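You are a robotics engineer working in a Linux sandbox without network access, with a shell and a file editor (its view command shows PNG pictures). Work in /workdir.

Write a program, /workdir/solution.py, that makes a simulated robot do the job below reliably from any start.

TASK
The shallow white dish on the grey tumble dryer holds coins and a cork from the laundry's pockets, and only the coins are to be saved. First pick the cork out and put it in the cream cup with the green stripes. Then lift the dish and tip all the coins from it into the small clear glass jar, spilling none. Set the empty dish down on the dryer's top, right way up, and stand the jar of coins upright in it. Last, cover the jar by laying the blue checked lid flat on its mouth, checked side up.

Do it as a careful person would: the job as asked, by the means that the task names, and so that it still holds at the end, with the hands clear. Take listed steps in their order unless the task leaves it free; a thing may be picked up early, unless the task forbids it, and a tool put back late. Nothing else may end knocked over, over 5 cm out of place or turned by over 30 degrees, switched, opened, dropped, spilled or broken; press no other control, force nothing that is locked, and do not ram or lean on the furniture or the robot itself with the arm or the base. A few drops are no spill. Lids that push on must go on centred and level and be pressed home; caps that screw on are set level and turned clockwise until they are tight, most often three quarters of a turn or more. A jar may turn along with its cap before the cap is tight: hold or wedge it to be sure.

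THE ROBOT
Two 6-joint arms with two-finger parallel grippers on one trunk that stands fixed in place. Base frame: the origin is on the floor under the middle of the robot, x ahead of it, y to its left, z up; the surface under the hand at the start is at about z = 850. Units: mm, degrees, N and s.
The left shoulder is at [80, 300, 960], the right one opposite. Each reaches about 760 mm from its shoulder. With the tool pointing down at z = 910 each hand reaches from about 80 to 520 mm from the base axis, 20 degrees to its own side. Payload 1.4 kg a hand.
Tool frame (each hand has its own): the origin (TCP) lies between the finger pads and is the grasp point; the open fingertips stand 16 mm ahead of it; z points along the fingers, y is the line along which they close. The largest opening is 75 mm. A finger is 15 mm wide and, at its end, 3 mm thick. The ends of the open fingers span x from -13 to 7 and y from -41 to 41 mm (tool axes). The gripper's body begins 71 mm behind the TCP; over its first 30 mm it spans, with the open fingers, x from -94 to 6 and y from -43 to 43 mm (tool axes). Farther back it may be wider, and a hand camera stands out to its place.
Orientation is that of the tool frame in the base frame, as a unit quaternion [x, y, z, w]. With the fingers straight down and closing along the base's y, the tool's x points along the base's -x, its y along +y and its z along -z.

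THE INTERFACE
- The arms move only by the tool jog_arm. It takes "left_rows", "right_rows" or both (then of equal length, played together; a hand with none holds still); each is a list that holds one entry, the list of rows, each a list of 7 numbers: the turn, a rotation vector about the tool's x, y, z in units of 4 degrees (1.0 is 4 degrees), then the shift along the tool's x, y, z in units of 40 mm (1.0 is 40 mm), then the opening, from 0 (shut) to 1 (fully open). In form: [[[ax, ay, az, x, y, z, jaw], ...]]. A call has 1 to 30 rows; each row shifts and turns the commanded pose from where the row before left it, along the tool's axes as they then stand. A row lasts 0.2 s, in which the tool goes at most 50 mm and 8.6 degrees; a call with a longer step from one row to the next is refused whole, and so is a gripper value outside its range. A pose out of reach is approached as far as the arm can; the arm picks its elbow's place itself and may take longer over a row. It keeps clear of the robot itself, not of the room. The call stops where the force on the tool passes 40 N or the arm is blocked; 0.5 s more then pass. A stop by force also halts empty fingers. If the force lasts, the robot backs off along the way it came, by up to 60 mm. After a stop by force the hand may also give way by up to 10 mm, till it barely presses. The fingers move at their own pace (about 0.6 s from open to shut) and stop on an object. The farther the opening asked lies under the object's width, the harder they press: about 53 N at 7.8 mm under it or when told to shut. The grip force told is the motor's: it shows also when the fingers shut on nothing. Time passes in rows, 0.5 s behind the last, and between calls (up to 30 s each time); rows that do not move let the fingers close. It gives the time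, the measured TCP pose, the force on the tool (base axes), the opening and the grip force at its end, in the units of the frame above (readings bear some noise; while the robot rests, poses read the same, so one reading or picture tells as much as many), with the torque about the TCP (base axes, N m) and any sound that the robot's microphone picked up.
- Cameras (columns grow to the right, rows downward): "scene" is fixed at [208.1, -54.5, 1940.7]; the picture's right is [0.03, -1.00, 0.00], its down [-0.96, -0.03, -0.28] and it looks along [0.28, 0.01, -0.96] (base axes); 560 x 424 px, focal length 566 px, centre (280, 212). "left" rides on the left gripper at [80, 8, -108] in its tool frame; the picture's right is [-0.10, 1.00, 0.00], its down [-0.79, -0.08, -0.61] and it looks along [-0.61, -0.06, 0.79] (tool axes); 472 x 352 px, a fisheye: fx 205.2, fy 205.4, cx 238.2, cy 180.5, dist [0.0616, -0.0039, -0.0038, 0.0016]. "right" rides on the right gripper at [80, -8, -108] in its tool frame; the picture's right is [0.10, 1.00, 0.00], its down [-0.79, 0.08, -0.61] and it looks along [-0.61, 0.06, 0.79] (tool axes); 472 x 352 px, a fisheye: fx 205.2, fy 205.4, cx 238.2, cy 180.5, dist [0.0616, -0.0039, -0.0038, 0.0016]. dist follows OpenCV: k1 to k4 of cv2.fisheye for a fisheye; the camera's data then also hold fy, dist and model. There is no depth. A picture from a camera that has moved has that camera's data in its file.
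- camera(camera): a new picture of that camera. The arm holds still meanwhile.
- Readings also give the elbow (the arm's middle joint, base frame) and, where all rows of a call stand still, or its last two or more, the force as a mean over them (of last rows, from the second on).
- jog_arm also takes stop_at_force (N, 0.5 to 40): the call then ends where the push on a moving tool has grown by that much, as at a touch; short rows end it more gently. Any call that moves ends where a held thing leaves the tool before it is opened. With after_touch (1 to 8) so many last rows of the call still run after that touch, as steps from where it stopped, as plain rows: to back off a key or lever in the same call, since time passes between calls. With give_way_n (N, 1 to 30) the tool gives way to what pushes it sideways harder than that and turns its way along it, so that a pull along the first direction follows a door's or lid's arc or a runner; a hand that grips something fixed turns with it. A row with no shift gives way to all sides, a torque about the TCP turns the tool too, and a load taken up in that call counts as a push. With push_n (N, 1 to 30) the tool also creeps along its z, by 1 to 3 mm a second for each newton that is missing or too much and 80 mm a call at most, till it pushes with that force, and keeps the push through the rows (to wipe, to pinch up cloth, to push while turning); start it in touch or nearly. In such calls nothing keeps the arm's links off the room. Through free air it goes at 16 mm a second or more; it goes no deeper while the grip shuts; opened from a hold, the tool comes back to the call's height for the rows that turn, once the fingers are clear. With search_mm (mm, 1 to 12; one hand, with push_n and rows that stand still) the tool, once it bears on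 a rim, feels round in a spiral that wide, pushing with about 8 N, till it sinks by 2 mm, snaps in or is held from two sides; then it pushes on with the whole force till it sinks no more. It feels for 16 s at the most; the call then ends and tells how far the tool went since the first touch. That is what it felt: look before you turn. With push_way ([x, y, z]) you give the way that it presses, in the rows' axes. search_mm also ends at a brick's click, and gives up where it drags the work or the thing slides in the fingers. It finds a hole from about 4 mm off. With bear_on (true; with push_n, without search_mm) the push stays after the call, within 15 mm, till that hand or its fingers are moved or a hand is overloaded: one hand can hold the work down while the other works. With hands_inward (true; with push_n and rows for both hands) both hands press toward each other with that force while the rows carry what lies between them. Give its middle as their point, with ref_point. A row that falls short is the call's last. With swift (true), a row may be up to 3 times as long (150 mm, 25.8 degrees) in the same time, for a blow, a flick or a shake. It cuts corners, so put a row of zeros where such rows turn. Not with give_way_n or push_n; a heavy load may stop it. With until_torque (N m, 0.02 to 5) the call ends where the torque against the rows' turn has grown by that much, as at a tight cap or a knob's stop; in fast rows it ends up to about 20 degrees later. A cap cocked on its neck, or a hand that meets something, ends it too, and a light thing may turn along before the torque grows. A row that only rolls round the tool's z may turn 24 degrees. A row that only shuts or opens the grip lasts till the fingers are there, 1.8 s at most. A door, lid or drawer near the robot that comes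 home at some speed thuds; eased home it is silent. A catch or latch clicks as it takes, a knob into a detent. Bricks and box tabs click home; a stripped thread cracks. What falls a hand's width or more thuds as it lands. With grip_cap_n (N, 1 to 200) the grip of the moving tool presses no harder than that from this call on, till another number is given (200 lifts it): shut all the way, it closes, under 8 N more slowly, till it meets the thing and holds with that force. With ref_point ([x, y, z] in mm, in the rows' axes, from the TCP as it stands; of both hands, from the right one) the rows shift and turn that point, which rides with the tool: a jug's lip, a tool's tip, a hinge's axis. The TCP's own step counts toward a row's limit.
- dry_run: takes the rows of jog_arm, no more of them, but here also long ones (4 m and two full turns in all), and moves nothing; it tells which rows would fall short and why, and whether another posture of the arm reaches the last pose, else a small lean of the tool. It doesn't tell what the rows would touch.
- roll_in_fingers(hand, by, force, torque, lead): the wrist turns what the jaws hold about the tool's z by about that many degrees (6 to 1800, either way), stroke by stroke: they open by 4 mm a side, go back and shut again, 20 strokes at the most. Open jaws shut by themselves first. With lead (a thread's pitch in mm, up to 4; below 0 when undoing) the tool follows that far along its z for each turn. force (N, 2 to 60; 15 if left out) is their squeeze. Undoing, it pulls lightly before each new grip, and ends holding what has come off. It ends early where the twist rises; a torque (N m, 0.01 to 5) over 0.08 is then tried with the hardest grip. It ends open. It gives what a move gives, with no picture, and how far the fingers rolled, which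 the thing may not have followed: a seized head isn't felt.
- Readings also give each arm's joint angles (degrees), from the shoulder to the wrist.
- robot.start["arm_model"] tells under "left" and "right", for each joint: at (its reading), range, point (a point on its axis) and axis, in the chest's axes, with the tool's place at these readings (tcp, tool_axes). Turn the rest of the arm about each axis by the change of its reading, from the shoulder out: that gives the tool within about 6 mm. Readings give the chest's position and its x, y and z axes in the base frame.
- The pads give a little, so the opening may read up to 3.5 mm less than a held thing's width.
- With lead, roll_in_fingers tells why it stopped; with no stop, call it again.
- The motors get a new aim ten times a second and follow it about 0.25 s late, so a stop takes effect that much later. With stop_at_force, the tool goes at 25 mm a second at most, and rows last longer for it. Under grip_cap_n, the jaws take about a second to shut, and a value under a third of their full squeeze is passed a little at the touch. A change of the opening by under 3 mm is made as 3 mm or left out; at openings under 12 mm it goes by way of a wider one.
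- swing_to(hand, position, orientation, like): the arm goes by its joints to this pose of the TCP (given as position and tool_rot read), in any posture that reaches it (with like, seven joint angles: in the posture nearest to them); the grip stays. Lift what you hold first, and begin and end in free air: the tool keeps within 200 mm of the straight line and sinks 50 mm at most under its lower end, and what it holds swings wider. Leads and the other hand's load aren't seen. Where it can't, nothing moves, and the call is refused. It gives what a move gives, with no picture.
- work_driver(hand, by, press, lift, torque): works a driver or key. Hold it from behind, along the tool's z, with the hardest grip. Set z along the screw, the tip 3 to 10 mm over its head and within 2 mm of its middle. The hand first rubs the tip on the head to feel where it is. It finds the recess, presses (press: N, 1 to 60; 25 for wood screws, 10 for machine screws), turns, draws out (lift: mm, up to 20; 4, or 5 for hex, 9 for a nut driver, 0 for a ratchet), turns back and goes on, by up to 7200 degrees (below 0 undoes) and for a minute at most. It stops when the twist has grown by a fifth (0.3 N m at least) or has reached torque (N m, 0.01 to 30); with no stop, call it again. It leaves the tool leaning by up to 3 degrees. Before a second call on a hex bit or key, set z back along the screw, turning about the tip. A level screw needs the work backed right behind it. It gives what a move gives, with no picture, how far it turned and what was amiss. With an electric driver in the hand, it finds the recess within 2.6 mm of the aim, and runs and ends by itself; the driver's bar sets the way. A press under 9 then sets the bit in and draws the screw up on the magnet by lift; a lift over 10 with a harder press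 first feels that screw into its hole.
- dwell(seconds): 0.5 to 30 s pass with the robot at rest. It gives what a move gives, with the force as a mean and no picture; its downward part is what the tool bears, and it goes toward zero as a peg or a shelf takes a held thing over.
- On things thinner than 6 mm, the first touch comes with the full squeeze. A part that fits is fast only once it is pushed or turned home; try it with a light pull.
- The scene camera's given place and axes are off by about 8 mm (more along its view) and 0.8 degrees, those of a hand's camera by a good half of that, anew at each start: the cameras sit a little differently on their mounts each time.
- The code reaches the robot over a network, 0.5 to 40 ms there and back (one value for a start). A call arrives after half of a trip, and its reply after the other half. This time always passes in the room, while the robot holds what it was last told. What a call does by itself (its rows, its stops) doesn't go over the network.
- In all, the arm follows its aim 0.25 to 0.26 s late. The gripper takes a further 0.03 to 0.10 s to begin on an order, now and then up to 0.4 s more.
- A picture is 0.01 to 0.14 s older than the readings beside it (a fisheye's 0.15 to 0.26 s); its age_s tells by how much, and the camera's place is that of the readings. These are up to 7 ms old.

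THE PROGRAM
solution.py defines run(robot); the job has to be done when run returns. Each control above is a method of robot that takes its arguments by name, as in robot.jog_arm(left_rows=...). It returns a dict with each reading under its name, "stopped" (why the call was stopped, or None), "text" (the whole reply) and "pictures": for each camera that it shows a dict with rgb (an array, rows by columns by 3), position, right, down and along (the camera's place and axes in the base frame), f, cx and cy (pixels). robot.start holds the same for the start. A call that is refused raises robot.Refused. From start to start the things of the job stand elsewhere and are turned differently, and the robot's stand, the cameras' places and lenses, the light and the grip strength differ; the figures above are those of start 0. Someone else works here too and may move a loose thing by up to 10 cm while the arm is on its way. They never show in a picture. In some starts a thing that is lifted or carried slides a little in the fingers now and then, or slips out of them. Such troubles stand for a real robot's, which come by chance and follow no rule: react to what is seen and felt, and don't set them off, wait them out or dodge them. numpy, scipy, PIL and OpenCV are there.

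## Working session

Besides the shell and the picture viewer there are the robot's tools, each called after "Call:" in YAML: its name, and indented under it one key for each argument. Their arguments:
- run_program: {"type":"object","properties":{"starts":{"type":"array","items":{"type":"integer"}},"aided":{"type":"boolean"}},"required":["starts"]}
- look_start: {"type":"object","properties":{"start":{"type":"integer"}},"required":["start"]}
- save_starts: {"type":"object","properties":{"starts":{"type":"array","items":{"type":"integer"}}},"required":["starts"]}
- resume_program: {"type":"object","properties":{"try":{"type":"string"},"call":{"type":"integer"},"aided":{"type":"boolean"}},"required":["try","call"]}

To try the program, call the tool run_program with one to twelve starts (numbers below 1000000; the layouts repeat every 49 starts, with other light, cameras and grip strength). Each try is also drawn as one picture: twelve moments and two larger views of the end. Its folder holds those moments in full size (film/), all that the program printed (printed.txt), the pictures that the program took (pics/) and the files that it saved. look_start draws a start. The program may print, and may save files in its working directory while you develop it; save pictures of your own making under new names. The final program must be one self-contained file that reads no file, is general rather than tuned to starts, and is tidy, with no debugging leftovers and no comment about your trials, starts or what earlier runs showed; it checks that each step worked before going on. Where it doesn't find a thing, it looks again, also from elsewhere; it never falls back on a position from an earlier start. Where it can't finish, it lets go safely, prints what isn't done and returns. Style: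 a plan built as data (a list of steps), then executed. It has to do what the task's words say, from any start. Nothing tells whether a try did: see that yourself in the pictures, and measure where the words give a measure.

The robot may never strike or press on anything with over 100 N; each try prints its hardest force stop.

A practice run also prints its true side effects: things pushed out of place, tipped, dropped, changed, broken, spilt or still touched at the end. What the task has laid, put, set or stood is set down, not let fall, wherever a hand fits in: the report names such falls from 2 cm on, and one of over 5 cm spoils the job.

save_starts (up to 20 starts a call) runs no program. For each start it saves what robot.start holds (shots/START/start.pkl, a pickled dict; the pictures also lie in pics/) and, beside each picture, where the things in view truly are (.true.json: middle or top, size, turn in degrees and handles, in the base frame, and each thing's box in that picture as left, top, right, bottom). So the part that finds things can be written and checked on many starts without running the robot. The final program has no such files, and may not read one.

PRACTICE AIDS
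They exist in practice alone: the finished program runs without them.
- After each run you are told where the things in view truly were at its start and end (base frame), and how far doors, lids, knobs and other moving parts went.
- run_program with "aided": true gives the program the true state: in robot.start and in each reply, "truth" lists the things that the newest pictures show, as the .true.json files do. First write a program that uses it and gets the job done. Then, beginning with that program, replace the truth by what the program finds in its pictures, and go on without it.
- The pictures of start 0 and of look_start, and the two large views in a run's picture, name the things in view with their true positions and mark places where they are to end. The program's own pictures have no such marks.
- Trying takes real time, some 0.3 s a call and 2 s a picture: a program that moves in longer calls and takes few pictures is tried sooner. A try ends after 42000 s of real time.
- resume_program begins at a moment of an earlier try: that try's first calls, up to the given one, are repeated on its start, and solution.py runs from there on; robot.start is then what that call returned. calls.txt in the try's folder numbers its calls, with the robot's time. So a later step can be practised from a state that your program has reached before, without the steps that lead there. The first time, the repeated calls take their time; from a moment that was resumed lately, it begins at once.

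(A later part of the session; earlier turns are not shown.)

```bash
cd /workdir && cat build.sh && wc -l dev/p[0-9]_*.py && cat dev/p1_*.py dev/p2_*.py dev/p3_*.py
```

```text
#!/bin/bash
cd /workdir; cat dev/p[0-9]_*.py > solution.py
if [ "$1" != final ]; then cat dev/z_log.py $1 >> solution.py; fi
python3 -c "import solution" 
   88 dev/p1_geom.py
   78 dev/p2_view.py
  103 dev/p3_shapes.py
  245 dev/p4_world.py
  153 dev/p5_search.py
  205 dev/p6_arm.py
  268 dev/p7_plan.py
  334 dev/p8_job.py
  217 dev/p9_steps.py
 1691 total
import itertools
import math
from collections import Counter, namedtuple
from functools import lru_cache, partial

import cv2
import numpy as np
from scipy import ndimage
from scipy.spatial.transform import Rotation

TOP = 850.0
TOP_DEPTH = 550.0
HANDS = ('left', 'right')
OPEN = 75.0
UP = np.array([0.0, 0.0, 1.0])


# ---------------------------------------------------------------- poses

def turn(vector):
    """Rotation matrix of a rotation vector in degrees."""
    return cv2.Rodrigues(np.radians(np.asarray(vector, float)))[0]


def turn_vector(matrix):
    return Rotation.from_matrix(matrix).as_rotvec(degrees=True)


def pose(axes=np.eye(3), at=(0, 0, 0)):
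    result = np.eye(4)
    result[:3, :3], result[:3, 3] = axes, at
    return result


def inverse(frame):
    return pose(frame[:3, :3].T, -frame[:3, :3].T @ frame[:3, 3])


def apply(frame, points):
    return np.asarray(points, float) @ frame[:3, :3].T + frame[:3, 3]


def shifted(frame, by):
    return pose(frame[:3, :3], frame[:3, 3] + by)


def unit(vectors):
    vectors = np.asarray(vectors, float)
    return vectors / (np.linalg.norm(vectors, axis=-1, keepdims=True) + 1e-12)


def level(yaw):
    """The level unit vector with this heading."""
    return np.array([np.cos(np.radians(yaw)), np.sin(np.radians(yaw)), 0.0])


def heading(vector):
    return np.degrees(np.arctan2(vector[1], vector[0]))


def lean(frame):
    """Angle between a frame's z axis and the vertical."""
    return np.degrees(np.arccos(np.clip(frame[2, 2], -1, 1)))


def aim(yaw, pitch, roll=0.0):
    """Tool axes with the fingers pitched below the level; at no roll the camera hangs beneath."""
    return turn([0, 0, yaw]) @ turn([0, 90 + pitch, 0]) @ turn([0, 0, roll])


def gap(a, b):
    """Distance and angle between two poses."""
    cosine = (np.sum(a[:3, :3] * b[:3, :3]) - 1) / 2
    return np.linalg.norm(a[:3, 3] - b[:3, 3]), np.degrees(np.arccos(np.clip(cosine, -1, 1)))


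def between(a, b, mm, degrees):
    """Evenly spaced poses after a up to b, no step longer than told."""
    distance, angle = gap(a, b)
    count = int(max(1, np.ceil(distance / mm), np.ceil(angle / degrees)))
    spin, shift = turn_vector(a[:3, :3].T @ b[:3, :3]), b[:3, 3] - a[:3, 3]
    return [pose(a[:3, :3] @ turn(spin * k / count), a[:3, 3] + shift * k / count)
            for k in range(1, count + 1)]


def circle(radius, z, count=48):
    angle = np.arange(count) * 2 * np.pi / count
    return np.c_[radius * np.cos(angle), radius * np.sin(angle), np.full(count, float(z))]


# ---------------------------------------------------------------- pictures

TINTS = {'light': (0.3, 0.45, 0.25), 'either': (0.3, 0.45, 0.25),
         'dark': (-0.3, -0.45, -0.25), 'glass': (-0.3, -0.45, -0.25),
         'blue': (-1.2, 0.0, 0.8), 'brown': (0.8, 0.0, -1.0), 'green': (-1.0, 1.0, -0.5)}
WHITE = 1.25                # times as bright as the top; glass dims such a ground all over, others in a band


class View:
    """One picture, white-balanced, with its lens."""

    def __init__(self, frame, picture):
        self.frame = frame
        self.focal = np.array([picture['f'], picture.get('fy', picture['f'])])
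        self.centre = np.array([picture['cx'], picture['cy']]) - 0.5
        self.bend = picture['dist'] if picture.get('model') == 'fisheye' else None
        rgb = np.asarray(picture['rgb'], np.float32)
        rows, columns = np.indices(rgb.shape[:2])
        self.clear = np.zeros(rgb.shape[:2], bool)
        self.clear[3:-3, 3:-3] = True
        if self.bend is not None:
            self.clear &= np.hypot(columns - self.centre[0], rows - self.centre[1]) < 1.13 * self.focal[0]
        grey = self.clear & (rgb.min(2) > 60) & (rgb.min(2) > 0.7 * rgb.max(2)) & (rgb.max(2) < 175)
        self.rgb = rgb / np.median(rgb[grey if grey.sum() > 500 else self.clear], axis=0).clip(20)
        self.tints = {}

    def project(self, points):
        """Pixels of points given in the camera's frame."""
        across, depth = points[..., :2], points[..., 2:]
        if self.bend is None:
            return self.centre + self.focal * across / np.maximum(depth, 1.0)
        radius = np.linalg.norm(across, axis=-1, keepdims=True) + 1e-9
        angle = np.minimum(np.arctan2(radius, depth), 1.7)
        bent = angle * np.polyval([*self.bend[::-1], 1.0], angle ** 2)
        return self.centre + self.focal * across * bent / radius

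    def tint(self, name):
        if name not in self.tints:
            self.tints[name] = cv2.GaussianBlur(self.rgb @ np.float32(TINTS[name]), (0, 0), 0.7)
        return self.tints[name]

    def response(self, tint, pixels, inward):
        """How much more of a tint there is inside these edge points than outside."""
        image, along = self.tint(tint), inward[..., ::-1] * [1.3, -1.3]

        def strip(offset):
            middle = pixels + offset * inward
            return sum(sample(image, middle + k * along) for k in (-1, 0, 1)) / 3

        step = strip(1.0) - strip(-1.0)
        if tint == 'glass':
            band = strip(1.0) - np.minimum(strip(4.0), strip(8.0)) + 0.02
            return np.where(strip(-2.0) < -WHITE, step, np.minimum(step, band))
        return np.abs(step) if tint == 'either' else step

    def blank_room(self):
        """Mark all large brown areas: the floor, and the shelf that may hang in front of the top."""
        brown = cv2.GaussianBlur(0.7 * self.rgb[..., 0] - self.rgb[..., 2], (0, 0), 1.5) > 0
        labels = ndimage.label(ndimage.binary_opening(brown, iterations=3))[0]
        self.clear &= ~ndimage.binary_dilation((labels > 0) & (np.bincount(labels.ravel())[labels] > 3500), iterations=2)

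    def blank(self, corners):
        """Mark a convex block, given in the camera's frame, as being in the way."""
        cover = np.zeros(self.clear.shape, np.uint8)
        hull = cv2.convexHull(np.int32(np.clip(self.project(corners), -2000, 2000)))
        cv2.polylines(cv2.fillConvexPoly(cover, hull, 1), [hull], True, 1, 5)
        self.clear &= cover == 0


def sample(image, pixels):
    """Bilinear values of an image at an array of pixels, 0 outside."""
    if not pixels.size:
        return np.zeros(pixels.shape[:-1] + image.shape[2:])
    flat = np.float32(pixels).reshape(len(pixels), -1, 2)
    values = cv2.remap(np.float32(image), flat, None, cv2.INTER_LINEAR)
    return values.reshape(pixels.shape[:-1] + image.shape[2:])


# ---------------------------------------------------------------- shapes

# Each thing is a solid of revolution: (radius, height) from its foot to its top.
PROFILE = {
    'dish': np.array([(36.0, 0.0), (54.5, 22.8)]),
    'cup': np.array([(24.0, 0.0), (37.0, 15.0), (44.0, 35.0), (46.9, 56.2)]),
    'lid': np.array([(32.9, 0.0), (33.2, 7.0), (32.5, 9.0)]),
    'cork': np.array([(11.4, 0.5), (11.1, 37.8)]),
    'jar': np.array([(24.8, 1.5), (26.8, 5.0), (26.7, 54.0), (23.9, 67.4)]),
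}
RADIUS = {name: profile[:, 0].max() for name, profile in PROFILE.items()}
HEIGHT = {name: profile[-1, 1] for name, profile in PROFILE.items()}
FLOOR = 8.0                 # of the dish, above its foot
COIN_RADIUS = 12.0
# How high one thing's foot is over another's when it rests in or on it.
RESTS = {('cork', 'dish'): FLOOR, ('cork', 'cup'): 5.0, ('jar', 'dish'): FLOOR, ('lid', 'jar'): 68.0}
DISH_SKIN = np.array([(33.3, 0.0), (54.4, 22.5), (53.1, 24.0)])
CUP_STRIPE = np.array([(44.3, 42.4), (45.5, 50.8)])

# Points on an edge, its direction there, the way to its inner side, and that side's tint.
Edges = namedtuple('Edges', 'points along inward tint')


def join(*parts):
    return Edges(*(np.concatenate(field) for field in zip(*parts)))


def pick(edges, keep):
    return Edges(*(field[keep] for field in edges))


def ring(radius, z, tint, count=48, inward=None):
    points, outward = circle(radius, z, count), circle(1, 0, count)
    inward = -outward if inward is None else np.tile(inward, (count, 1))
    return Edges(points, np.cross(UP, outward), inward, np.full(count, tint))


def outline(profile, eye, tint, count=56):
    """The silhouette of a solid of revolution seen from a point in its own frame."""
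    points = np.vstack([circle(radius, z) for radius, z in profile])
    middle = points.mean(0)
    sight = unit(middle - eye)
    across = np.linalg.svd(sight[None])[2][1:]
    flat = (points - eye) @ across.T / np.maximum((points - eye) @ sight, 1.0)[:, None]
    loop = cv2.convexHull(np.float32(flat * 1000), returnPoints=False)[:, 0]
    loop = np.r_[loop, loop[0]]
    run = np.r_[0, np.cumsum(np.linalg.norm(np.diff(flat[loop], axis=0), axis=1))]
    marks = (np.arange(count) + 0.5) * run[-1] / count
    found = np.stack([np.interp(marks, run, axis) for axis in points[loop].T], 1)
    along = unit(np.diff(points[loop], axis=0))[np.searchsorted(run, marks) - 1]
    return Edges(found, along, unit(middle - found), np.full(count, tint))


def finger_edges(opening):
    """The outlines of both fingers as their own hand's camera sees them, in the tool frame."""
    back = np.array([(7, 1.8, 14), (7, 4.3, 2), (7, 6.2, -10), (7, 9.6, -20), (7, 14.8, -32), (7, 19.7, -44)])
    pad = np.array([(-8, 0.1, 13), (-28, 1.1, -8), (-48, 2.9, -28)])
    parts = []
    for side, (corners, way, count) in itertools.product((-1, 1), ((back, -1, 4), (pad, 1, 7))):
        corners = (corners + (0, opening / 2, 0)) * (1, side, 1)
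        for a, b in zip(corners, corners[1:]):
            share = (np.arange(count)[:, None] + 0.5) / count
            parts.append(Edges(a + share * (b - a), np.tile(unit(b - a), (count, 1)),
                               np.tile([0.0, side * way, 0.0], (count, 1)), np.full(count, 'dark')))
    return join(*parts)


def thing_edges(name, eye, held):
    """The edges by which a thing is known, as seen from a point in its own frame."""
    if name == 'dish':
        return outline(DISH_SKIN, eye, 'either', 64) if held else ring(*PROFILE[name][-1], 'light', 64)
    if name == 'cup':
        stripe = join(ring(*CUP_STRIPE[0], 'green', inward=UP), ring(*CUP_STRIPE[1], 'green', inward=-UP))
        facing = np.sum(unit(stripe.points * (1, 1, 0) - 6 * UP) * unit(eye - stripe.points), axis=1)
        return join(ring(*PROFILE[name][-1], 'light'), pick(stripe, facing > 0.3))
    if name == 'jar':
        return outline(PROFILE[name], eye, 'glass', 72)
    return outline(PROFILE[name], eye, 'blue' if name == 'lid' else 'brown')


def hides(name, points, eye):
    """Which points a thing hides from the eye, all in its frame; vessels are open at the top."""
    march = points[:, None] + unit(eye - points)[:, None] * np.arange(2, 240, 3.0)[:, None]
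    radius, z = np.hypot(march[..., 0], march[..., 1]), march[..., 2]
    inside = radius < np.interp(z, PROFILE[name][:, 1] + 0.5, PROFILE[name][:, 0] + 1, left=0, right=0)
    inside &= np.arange(2, 240, 3.0) < np.linalg.norm(eye - points, axis=1)[:, None]
    if name in ('dish', 'cup'):
        return (inside[:, :-1] & ~inside[:, 1:] & (z[:, 1:] < HEIGHT[name] + 1)).any(1) | (
            inside.any(1) & ~inside[:, 0])
    return inside.any(1)


def gripper_blocks(opening):
    """Convex blocks that enclose the gripper, as corner points in the tool frame."""
    sections = [(17, -7, 2.5), (-12, -32, 7), (-42, -66, 20), (-72, -100, 26)]
    blocks = [np.array(list(itertools.product((-96, 6), (-46, 46), (-58, -100))), float),
              np.vstack([circle(32, z, 10) + (-44, 0, 0) for z in (-100, -135)])]
    for side, pair in itertools.product((-1, 1), zip(sections, sections[1:])):
        blocks.append(np.array([(x, side * (opening / 2 + y), z)
                                for z, far, thick in pair for x in (far, 7) for y in (0, thick)]))
    return blocks
```

```bash
cd /workdir && cat dev/p4_*.py dev/p5_*.py
```

```text
# ---------------------------------------------------------------- where everything is

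def spread(degrees, mm):
    """Covariance of a pose: three turns, then three shifts."""
    return np.diag(np.r_[np.radians(np.broadcast_to(degrees, 3)), np.broadcast_to(mm, 3)] ** 2)


def standing(mm):
    return spread(0.05, (mm, mm, 0.1))


def resting(frame, mm):
    """Covariance of a thing that can only slide and swivel on a level surface."""
    axes = np.kron(np.eye(2), frame[:3, :3])
    return axes.T @ spread((0.05, 0.05, 10), (mm, mm, 0.3)) @ axes


def sliding(held):
    """Covariance of a held thing that may have slid or swung between the pads."""
    about_pads = np.kron(np.eye(2), held[:3, :3].T)
    about_pads[3:, :3] = held[:3, :3].T @ np.cross(np.eye(3), held[:3, 3]).T
    return about_pads @ spread((1, 3, 1), (2, 0.3, 2)) @ about_pads.T


HAND_SPREAD = spread(3.0, 4.5)
CONTRAST = {**dict.fromkeys(TINTS, 0.08), 'glass': 0.035, 'green': 0.05}

# Edge points of one shape (in its frame) and where one view shows them.
Sighting = namedtuple('Sighting', 'view name points pixels normals weights')


class World:
    """Poses of the cameras, hands and things with their joint uncertainty, corrected by pictures.

    A pose is relative to its parent: a hand for that hand's camera or load, else the base.
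    """

    FRAMES = ['scene', *HANDS, 'left eye', 'right eye', *PROFILE]

    def __init__(self):
        self.local, self.parent = {}, {}
        self.opening = dict.fromkeys(HANDS, OPEN)
        self.doubt = np.eye(6 * len(self.FRAMES))

    def __getitem__(self, name):
        return self[self.parent[name]] @ self.local[name] if self.parent[name] else self.local[name]

    def __contains__(self, name):
        return name in self.local

    def copy(self):
        twin = World()
        twin.adopt(self)
        return twin

    def adopt(self, other):
        self.local, self.parent = dict(other.local), dict(other.parent)
        self.opening, self.doubt = dict(other.opening), other.doubt.copy()

    def block(self, name):
        return slice(6 * self.FRAMES.index(name), 6 * self.FRAMES.index(name) + 6)

    def at(self, name):
        return self[name][:3, 3]

    def put(self, name, frame, doubt, parent=None):
        self.local[name], self.parent[name] = frame, parent
        self.fade(name, 0.0, doubt)

    def forget(self, name):
        self.local.pop(name, None)

    def fade(self, name, kept, doubt):
        """Keep only a share of what is known about a pose and make up the rest from a prior."""
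        block = self.block(name)
        self.doubt[block] *= kept
        self.doubt[:, block] *= kept
        self.doubt[block, block] += (1 - kept ** 2) * doubt

    def loosen(self, name, doubt):
        self.doubt[self.block(name), self.block(name)] += doubt

    def pixels(self, view, name, points):
        return view.project(apply(inverse(self[view.frame]) @ self[name], points))

    def slopes(self, view, name, points):
        """How the pixels of a shape's points move with every pose: (points, 2, unknowns)."""
        placed, camera = apply(self[name], points), inverse(self[view.frame])
        seen = apply(camera, placed)
        per_mm = np.stack([view.project(seen + 0.01 * axis) - view.project(seen)
                           for axis in camera[:3, :3].T], 2) * 100
        result = np.zeros((len(points), 2, len(self.doubt)))
        for frame, sign in ((name, 1), (view.frame, -1)):
            for link in filter(None, (frame, self.parent[frame])):
                shift = per_mm @ self[link][:3, :3]
                spin = np.cross(apply(inverse(self[link]), placed)[:, None], shift)
                result[:, :, self.block(link)] += sign * np.concatenate([spin, shift], 2)
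        return result

    def expected(self, view, name, unhidden=True):
        """A shape's unhidden edge points with their pixels and inward normals, and their share."""
        eye = self.at(view.frame)
        own_eye = apply(inverse(self[name]), eye)
        if name in HANDS:
            edges = finger_edges(self.opening[name])
        else:
            edges = thing_edges(name, own_eye, bool(self.parent[name]))
        shown = np.ones(len(edges.points), bool)
        if unhidden and name in PROFILE:
            shown = sample(view.clear, self.pixels(view, name, edges.points)) > 0.99
            shown &= name != 'dish' or bool(self.parent[name]) or unit(own_eye - HEIGHT[name] * UP)[2] > 0.25
            for other in ('dish', 'cup', 'lid', 'cork'):
                if other != name and other in self:
                    into = inverse(self[other])
                    shown &= ~hides(other, apply(into @ self[name], edges.points), apply(into, eye))
        edges = pick(edges, shown)
        pixels = self.pixels(view, name, edges.points)
        normals = unit(self.pixels(view, name, edges.points + 0.1 * edges.along) - pixels)[:, ::-1] * (1, -1)
        inward = self.pixels(view, name, edges.points + 0.1 * edges.inward) - pixels
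        normals *= np.sign(np.sum(normals * inward, axis=1))[:, None]
        return edges, pixels, normals, shown.mean()

    @staticmethod
    def strength(view, edges, pixels, normals):
        """Edge response at trial pixels (points, trials, 2), in units of a clear edge."""
        result = np.zeros(pixels.shape[:2])
        for tint in set(edges.tint):
            rows = edges.tint == tint
            result[rows] = view.response(tint, pixels[rows], normals[rows, None]) / CONTRAST[tint]
        return result

    def trace(self, view, name, edges, pixels, normals, reach):
        """Find each edge point in the picture along its normal."""
        steps = np.arange(-reach - 1, reach + 1.01, 0.25)
        strength = self.strength(view, edges, pixels[:, None] + steps[:, None] * normals[:, None], normals)
        strength = ndimage.gaussian_filter1d(strength, 1.5, axis=1, mode='nearest')
        before, peak, after = strength[:, :-2], strength[:, 1:-1], strength[:, 2:]
        merit = np.where((peak > before) & (peak >= after), peak, 0) * np.exp(-0.5 * (steps[1:-1] / reach) ** 2)
        best = np.arange(len(pixels)), merit.argmax(1)
        curve = np.minimum(before + after - 2 * peak, -1e-9)[best]
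        offset = steps[1:-1][best[1]] + 0.25 * np.clip((before - after)[best] / (2 * curve), -1, 1)
        weights = np.where(merit[best] > 0, np.clip(1.5 * peak[best] - 0.5, 0, 1), 0)
        return Sighting(view, name, edges.points, pixels + offset[:, None] * normals, normals, weights)

    def spot(self, view, name):
        """Search for a shape wherever its uncertainty allows it to be."""
        edges, pixels, normals, share = self.expected(view, name)
        if share < 0.25:
            return None
        slope = self.slopes(view, name, edges.points).mean(0)
        doubt = slope @ self.doubt @ slope.T + 1.5 * np.eye(2)
        reach = int(min(4 * np.sqrt(doubt.diagonal().max()), 90))
        step = 2 if reach > 16 else 1
        shifts = np.mgrid[-reach:reach + 1:step, -reach:reach + 1:step].reshape(2, -1).T
        unlikely = np.sum(shifts @ np.linalg.inv(doubt) * shifts, axis=1)
        shifts, unlikely = shifts[unlikely < 16], unlikely[unlikely < 16]
        best, found = -np.inf, None
        for scale in (0.94, 1.0, 1.06) if view.bend is not None and reach > 12 else (1.0,):
            trial = (pixels.mean(0) + (pixels - pixels.mean(0)) * scale)[:, None] + shifts
            score = np.tanh(self.strength(view, edges, trial, normals) / 1.5).mean(0) - 0.008 * unlikely
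            if score.max() > best:
                best, found = score.max(), trial[:, score.argmax()]
        return self.trace(view, name, edges, found, normals, 3.0) if best > 0.2 else None

    def misses(self, sighting):
        """How far, in pixels, the found edges lie from the expected ones."""
        expected = self.pixels(sighting.view, sighting.name, sighting.points)
        return np.sum((sighting.pixels - expected) * sighting.normals, axis=1)

    def support(self, sighting):
        """The share of a shape's unhidden edge that the picture bears out."""
        if len(sighting.points) < 10:
            return 0.0
        return float(np.mean(sighting.weights * (np.abs(self.misses(sighting)) < 1.0)))

    def borne_out(self, sightings, name, view=None):
        """The best support for a thing among some sightings, or among those of one view."""
        return max((self.support(s) for s in sightings if s.name == name and view in (None, s.view)), default=0.0)

    def solve(self, prior, sightings, tolerance):
        """Set all poses to what best fits the prior and the sightings; returns the strain on the prior."""
        firmness = np.linalg.inv(prior.doubt)
        change = np.zeros(len(firmness))
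        for name, frame in prior.local.items():
            step = inverse(frame) @ self.local[name]
            change[self.block(name)] = np.r_[np.radians(turn_vector(step[:3, :3])), step[:3, 3]]
        for softness in tolerance:
            normal, pull = firmness.copy(), -firmness @ change
            for seen in sightings:
                rows = np.einsum('pij,pi->pj', self.slopes(seen.view, seen.name, seen.points), seen.normals)
                miss = self.misses(seen)
                weights = seen.weights / (1 + (miss / softness) ** 2) ** 2 * (0.4 if seen.name == 'jar' else 1.0)
                normal += rows.T @ (rows * weights[:, None])
                pull += rows.T @ (weights * miss)
            change += np.linalg.solve(normal, pull)
            for name, frame in prior.local.items():
                step = change[self.block(name)]
                self.local[name] = frame @ pose(turn(np.degrees(step[:3])), step[3:])
        doubt = np.linalg.inv(normal)
        self.doubt = (doubt + doubt.T) / 2
        return change @ firmness @ change

    def fitted(self, wanted, search=True):
        """Fit (view, name) pairs one after another; returns the new world and the accepted sightings."""
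        world, sightings, strain = self.copy(), [], 0.0
        for view, name in wanted:
            first = world.spot(view, name) if search else world.trace(view, name, *world.expected(view, name)[:3], 3.0)
            if first is None:
                continue
            trial, seen = world.copy(), sightings + [first]
            trial.solve(self, seen, (200, 10, 3))
            for reach in (3.0, 2.0, 1.5):
                seen = [trial.trace(s.view, s.name, *trial.expected(s.view, s.name)[:3], reach) for s in seen]
                new_strain = trial.solve(self, seen, (reach, reach * 0.7))
            if trial.support(seen[-1]) > 0.45 and new_strain < strain + 22:
                world, sightings, strain = trial, seen, new_strain
        return world, sightings

    def with_slide(self, view, name, unslid):
        """A copy with a held thing swung about the pads, if the picture bears that out better; else None."""
        best, outcome = max(0.62, unslid + 0.2), None
        for swing in itertools.product((0, -9, -18, 9) if name == 'dish' else (0,), (0, -12, 12, -26, 26), (0,)):
            trial, held = self.copy(), pose(turn(swing)) @ self.local[name]
            trial.put(name, held, 4 * sliding(held) + spread(3, 1), self.parent[name])
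            fit, seen = trial.fitted([(view, name)])
            if fit.borne_out(seen, name) > best:
                trial.local[name] = fit.local[name]
                best, outcome = fit.borne_out(seen, name) + 0.03, trial
        return outcome

    def matched(self, views):
        """Fit all things in view, in the order that bears most of them out."""
        wanted = [(view, name) for name in PROFILE if name in self for view in views
                  if self.expected(view, name)[3] > 0.25]
        best, outcome = 0.0, (self, [])
        for first in range(min(3, len(wanted))):
            fit, seen = self.fitted(wanted[first:] + wanted[:first])
            merit = sum(map(fit.support, seen)) - 0.05 * first
            if merit > best:
                best, outcome = merit, (fit, seen)
            if len(seen) == len(wanted):
                break
        return outcome


# ---------------------------------------------------------------- finding things anew

def corky(rgb):
    """Whether colours are the brown of cork rather than the yellow of brass."""
    red, green, blue = np.moveaxis(rgb, -1, 0)
    return (red > 0.35) & (blue < 0.62 * red) & (blue > 0.27 * red) & (
        np.abs((green - blue) / (red - blue + 1e-6) - 0.53) < 0.11)


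def looks_right(world, view, name):
    """The share of a thing's expected patch that has its colour; for the jar, of the plain ground round it."""
    def colours(points):
        pixels = world.pixels(view, name, points)
        return sample(view.rgb, pixels)[sample(view.clear, pixels) > 0.5]

    rings = {'jar': ((38, 34), (46, 34)), 'cork': ((6, 10), (6, 19), (6, 28))}.get(
        name, [(share * RADIUS[name], HEIGHT[name]) for share in (0.3, 0.55, 0.8)])
    rgb = colours(np.vstack([circle(radius, z, 20) for radius, z in rings]))
    around = colours(circle(36, 0) @ world[name][:3, :3] + HEIGHT[name] / 2 * UP)
    if not len(rgb) or (name == 'cork' and np.sum(around[:, 2] < 0.6 * around[:, 0] + 0.1) > 0.3 * len(around)):
        return 0.0
    red, _, blue = rgb.T
    pale = rgb.min(1) / (rgb.max(1) + 1e-6)
    return float(np.mean({'dish': (pale > 0.72) & (red > 0.9),
                          'cup': (pale > 0.55) & (red > 1.06 * blue),
                          'lid': blue > 1.08 * red,
                          'cork': corky(rgb),
                          'jar': (pale > 0.8) & (red > 0.5)}[name]))


def seats(name, handled):
    """The ways in which a thing may rest, the usual one first, as poses over the base's origin."""
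    heights = {'cork': (FLOOR, 0), 'jar': (0, FLOOR), 'lid': (0, FLOOR + RESTS['lid', 'jar'])}.get(name, (0,))
    heights = heights if handled else heights[:1]
    yield from (pose(at=(TOP + height) * UP) for height in heights)
    if name == 'cork':
        for height, yaw in itertools.product(heights[::-1], range(0, 180, 20)):
            yield pose(aim(yaw, 0), (TOP + height + RADIUS[name]) * UP)


def candidates(world, view, name, seat, region):
    """Likely poses, best first, for a thing seated like this anywhere in a region of the top."""
    trial, found = world.copy(), []
    offsets = np.c_[np.mgrid[-39:40:3, -39:40:3].reshape(2, -1).T, np.zeros(27 * 27)]
    for x, y in itertools.product(*(np.arange(low + 39, high + 39, 78) for low, high in zip(*region))):
        trial.put(name, pose(seat[:3, :3], (x, y, seat[2, 3])), standing(1))
        if not sample(view.clear, trial.pixels(view, name, circle(40, 10, 6))).any():
            continue
        edges, _, normals, _ = trial.expected(view, name, unhidden=False)
        edges, normals = pick(edges, slice(None, None, 2)), normals[::2]
        placed = apply(trial[name], edges.points)[:, None] + offsets
        pixels = view.project(apply(inverse(trial[view.frame]), placed))
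        score = np.mean(np.tanh(trial.strength(view, edges, pixels, normals) / 1.5) * sample(view.clear, pixels), 0)
        score *= np.all(offsets[:, :2] + (x, y) <= region[1], axis=1)
        peaks = (score == ndimage.maximum_filter(score.reshape(27, 27), 9).ravel()) & (score > 0.25)
        found += [(score[peak], shifted(trial[name], offsets[peak])) for peak in np.flatnonzero(peaks)]
    return [frame for _, frame in sorted(found, key=lambda item: -item[0])]


def can_rest(world, name, frame):
    """Whether what is known to be beneath this pose would bear the thing at that height."""
    middle, ground = apply(frame, HEIGHT[name] / 2 * UP), TOP
    for other in PROFILE:
        if other == name or other not in world or world.parent[other]:
            continue
        distance, rise = np.linalg.norm((world.at(other) - middle)[:2]), world.at(other)[2] - frame[2, 3]
        if (name, other) in RESTS and distance < RADIUS[other]:
            ground = world.at(other)[2] + RESTS[name, other]
        elif abs(rise) < 15 and abs(rise - RESTS.get((other, name), np.inf)) > 4:
            if distance < 0.7 * (RADIUS[other] + RADIUS[name]):
                return False
    return abs(frame[2, 3] - RADIUS[name] * (lean(frame) > 45) - ground) < 5


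def search(world, view, name, frames):
    """Try a thing at these poses and keep the one the picture bears out best; tells whether one did."""
    best, winner, tried = 0.0, None, 0
    for frame in frames:
        trial = world.copy()
        trial.put(name, frame, resting(frame, 3 if view.bend is None else 10))
        trial.fade('scene', 0.0, spread(0.1, 3))
        if tried >= 6 or not can_rest(world, name, frame) or looks_right(trial, view, name) < 0.4:
            continue
        tried += 1
        trial, seen = trial.fitted([(view, name)], search=False)
        if seen:
            support, share = trial.support(seen[0]), trial.expected(view, name)[3]
            merit = support * (looks_right(trial, view, name) * share) ** 0.3
            if support > 0.6 and share > 0.45 and merit > best:
                best, winner = merit, trial
    if winner:
        world.put(name, winner[name], resting(winner[name], 40))
        world.adopt(world.fitted([(view, name)], search=False)[0])
    return best


def find_coins(world, view):
    """The middles of the coins in the dish's frame; None if too little of its floor shows."""
    grid = np.dstack([*np.mgrid[-38:39, -38:39], np.full((77, 77), FLOOR + 2)])
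    radius = np.linalg.norm(grid[..., :2], axis=2)
    sight = apply(inverse(world['dish']), world.at(view.frame)) - grid
    at_rim = grid + sight * (HEIGHT['dish'] - FLOOR - 2) / np.maximum(sight[..., 2:], 1)
    pixels = world.pixels(view, 'dish', grid)
    shown = (sample(view.clear, pixels) > 0.99) & (np.linalg.norm(at_rim[..., :2], axis=2) < RADIUS['dish'] - 4)
    shown = ndimage.binary_erosion(shown, iterations=3, border_value=1) & (radius < 37)
    if shown.sum() < 0.5 * (radius < 37).sum():
        return None
    colour = cv2.GaussianBlur(np.log(sample(view.rgb, pixels) + 0.05), (0, 0), 0.6)
    detail = ndimage.morphological_gradient(colour, (4, 4, 1)).max(2)
    metal = shown & ((detail > max(0.1, 3.5 * np.percentile(detail[shown], 35)))
                     | (colour[..., 0] - colour[..., 2] > 0.35))
    disc, coins = np.float32(radius[26:-26, 26:-26] <= COIN_RADIUS), []
    area = np.maximum(cv2.filter2D(np.float32(shown), -1, disc), 0.7 * disc.sum())
    while True:
        cover = cv2.filter2D(np.float32(metal), -1, disc) / area * (radius < 26)
        if cover.max() < 0.45:
            return coins
        patches = ndimage.label(cover > cover.max() - 0.02)[0]
        coins.append(grid[patches == patches.flat[cover.argmax()]].mean(0))
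        metal &= np.linalg.norm(grid - coins[-1], axis=2) > COIN_RADIUS + 2
        metal &= np.linalg.norm(grid - grid.reshape(-1, 3)[cover.argmax()], axis=2) > COIN_RADIUS


def warm_share(world, view, name):
    """The share of the cup's mouth that shows cork, or of the jar's floor that shows brass or copper."""
    radius, height, yellowest = (42, HEIGHT['cup'], 0.78) if name == 'cup' else (22, 6, 1.0)
    pixels = world.pixels(view, name, np.vstack([circle(each, height, 2 * each) for each in range(2, radius, 3)]))
    red, green, blue = sample(view.rgb, pixels).T
    warm = (red > 0.3) & (blue < 0.6 * red) & (green < yellowest * red)
    return float(np.mean(warm & (sample(view.clear, pixels) > 0.5)))


def find_top(world, view):
    """Corners of the plain grey surface that the known things stand on."""
    cell, origin = 4.0, np.array([200.0, -800.0])
    grid = np.moveaxis(np.mgrid[:200, :400], 0, -1) * cell + origin
    pixels = view.project(apply(inverse(world[view.frame]), np.dstack([grid, np.full(grid.shape[:2], TOP)])))
    rgb = cv2.GaussianBlur(sample(view.rgb, pixels), (0, 0), 0.8)
    light = np.log(rgb.mean(2) + 0.05)
    plain = (ndimage.morphological_gradient(light, 3) < 0.08) & (rgb.min(2) > 0.75 * rgb.max(2))
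    plain = ndimage.binary_opening(plain & (sample(view.clear, pixels) > 0.5), iterations=2)
    labels = ndimage.label(plain)[0]
    near = np.any([np.linalg.norm(grid - world.at(name)[:2], axis=2) < RADIUS[name] + 50
                   for name in PROFILE if name in world], axis=0)
    if not (near & plain).any():
        return np.array([grid[near].min(0), grid[near].max(0)])
    top = labels == np.bincount(labels[near & plain]).argmax()
    front, back = np.flatnonzero(top.sum(1) > 0.25 * top.sum(1).max())[[0, -1]]
    widths = top[front:front + int(0.6 * TOP_DEPTH / cell)].sum(0)
    right, left = np.flatnonzero(widths > 0.3 * widths.max())[[0, -1]]
    return np.array([(front, right), (min(back, front + TOP_DEPTH / cell), left)]) * cell + origin
```

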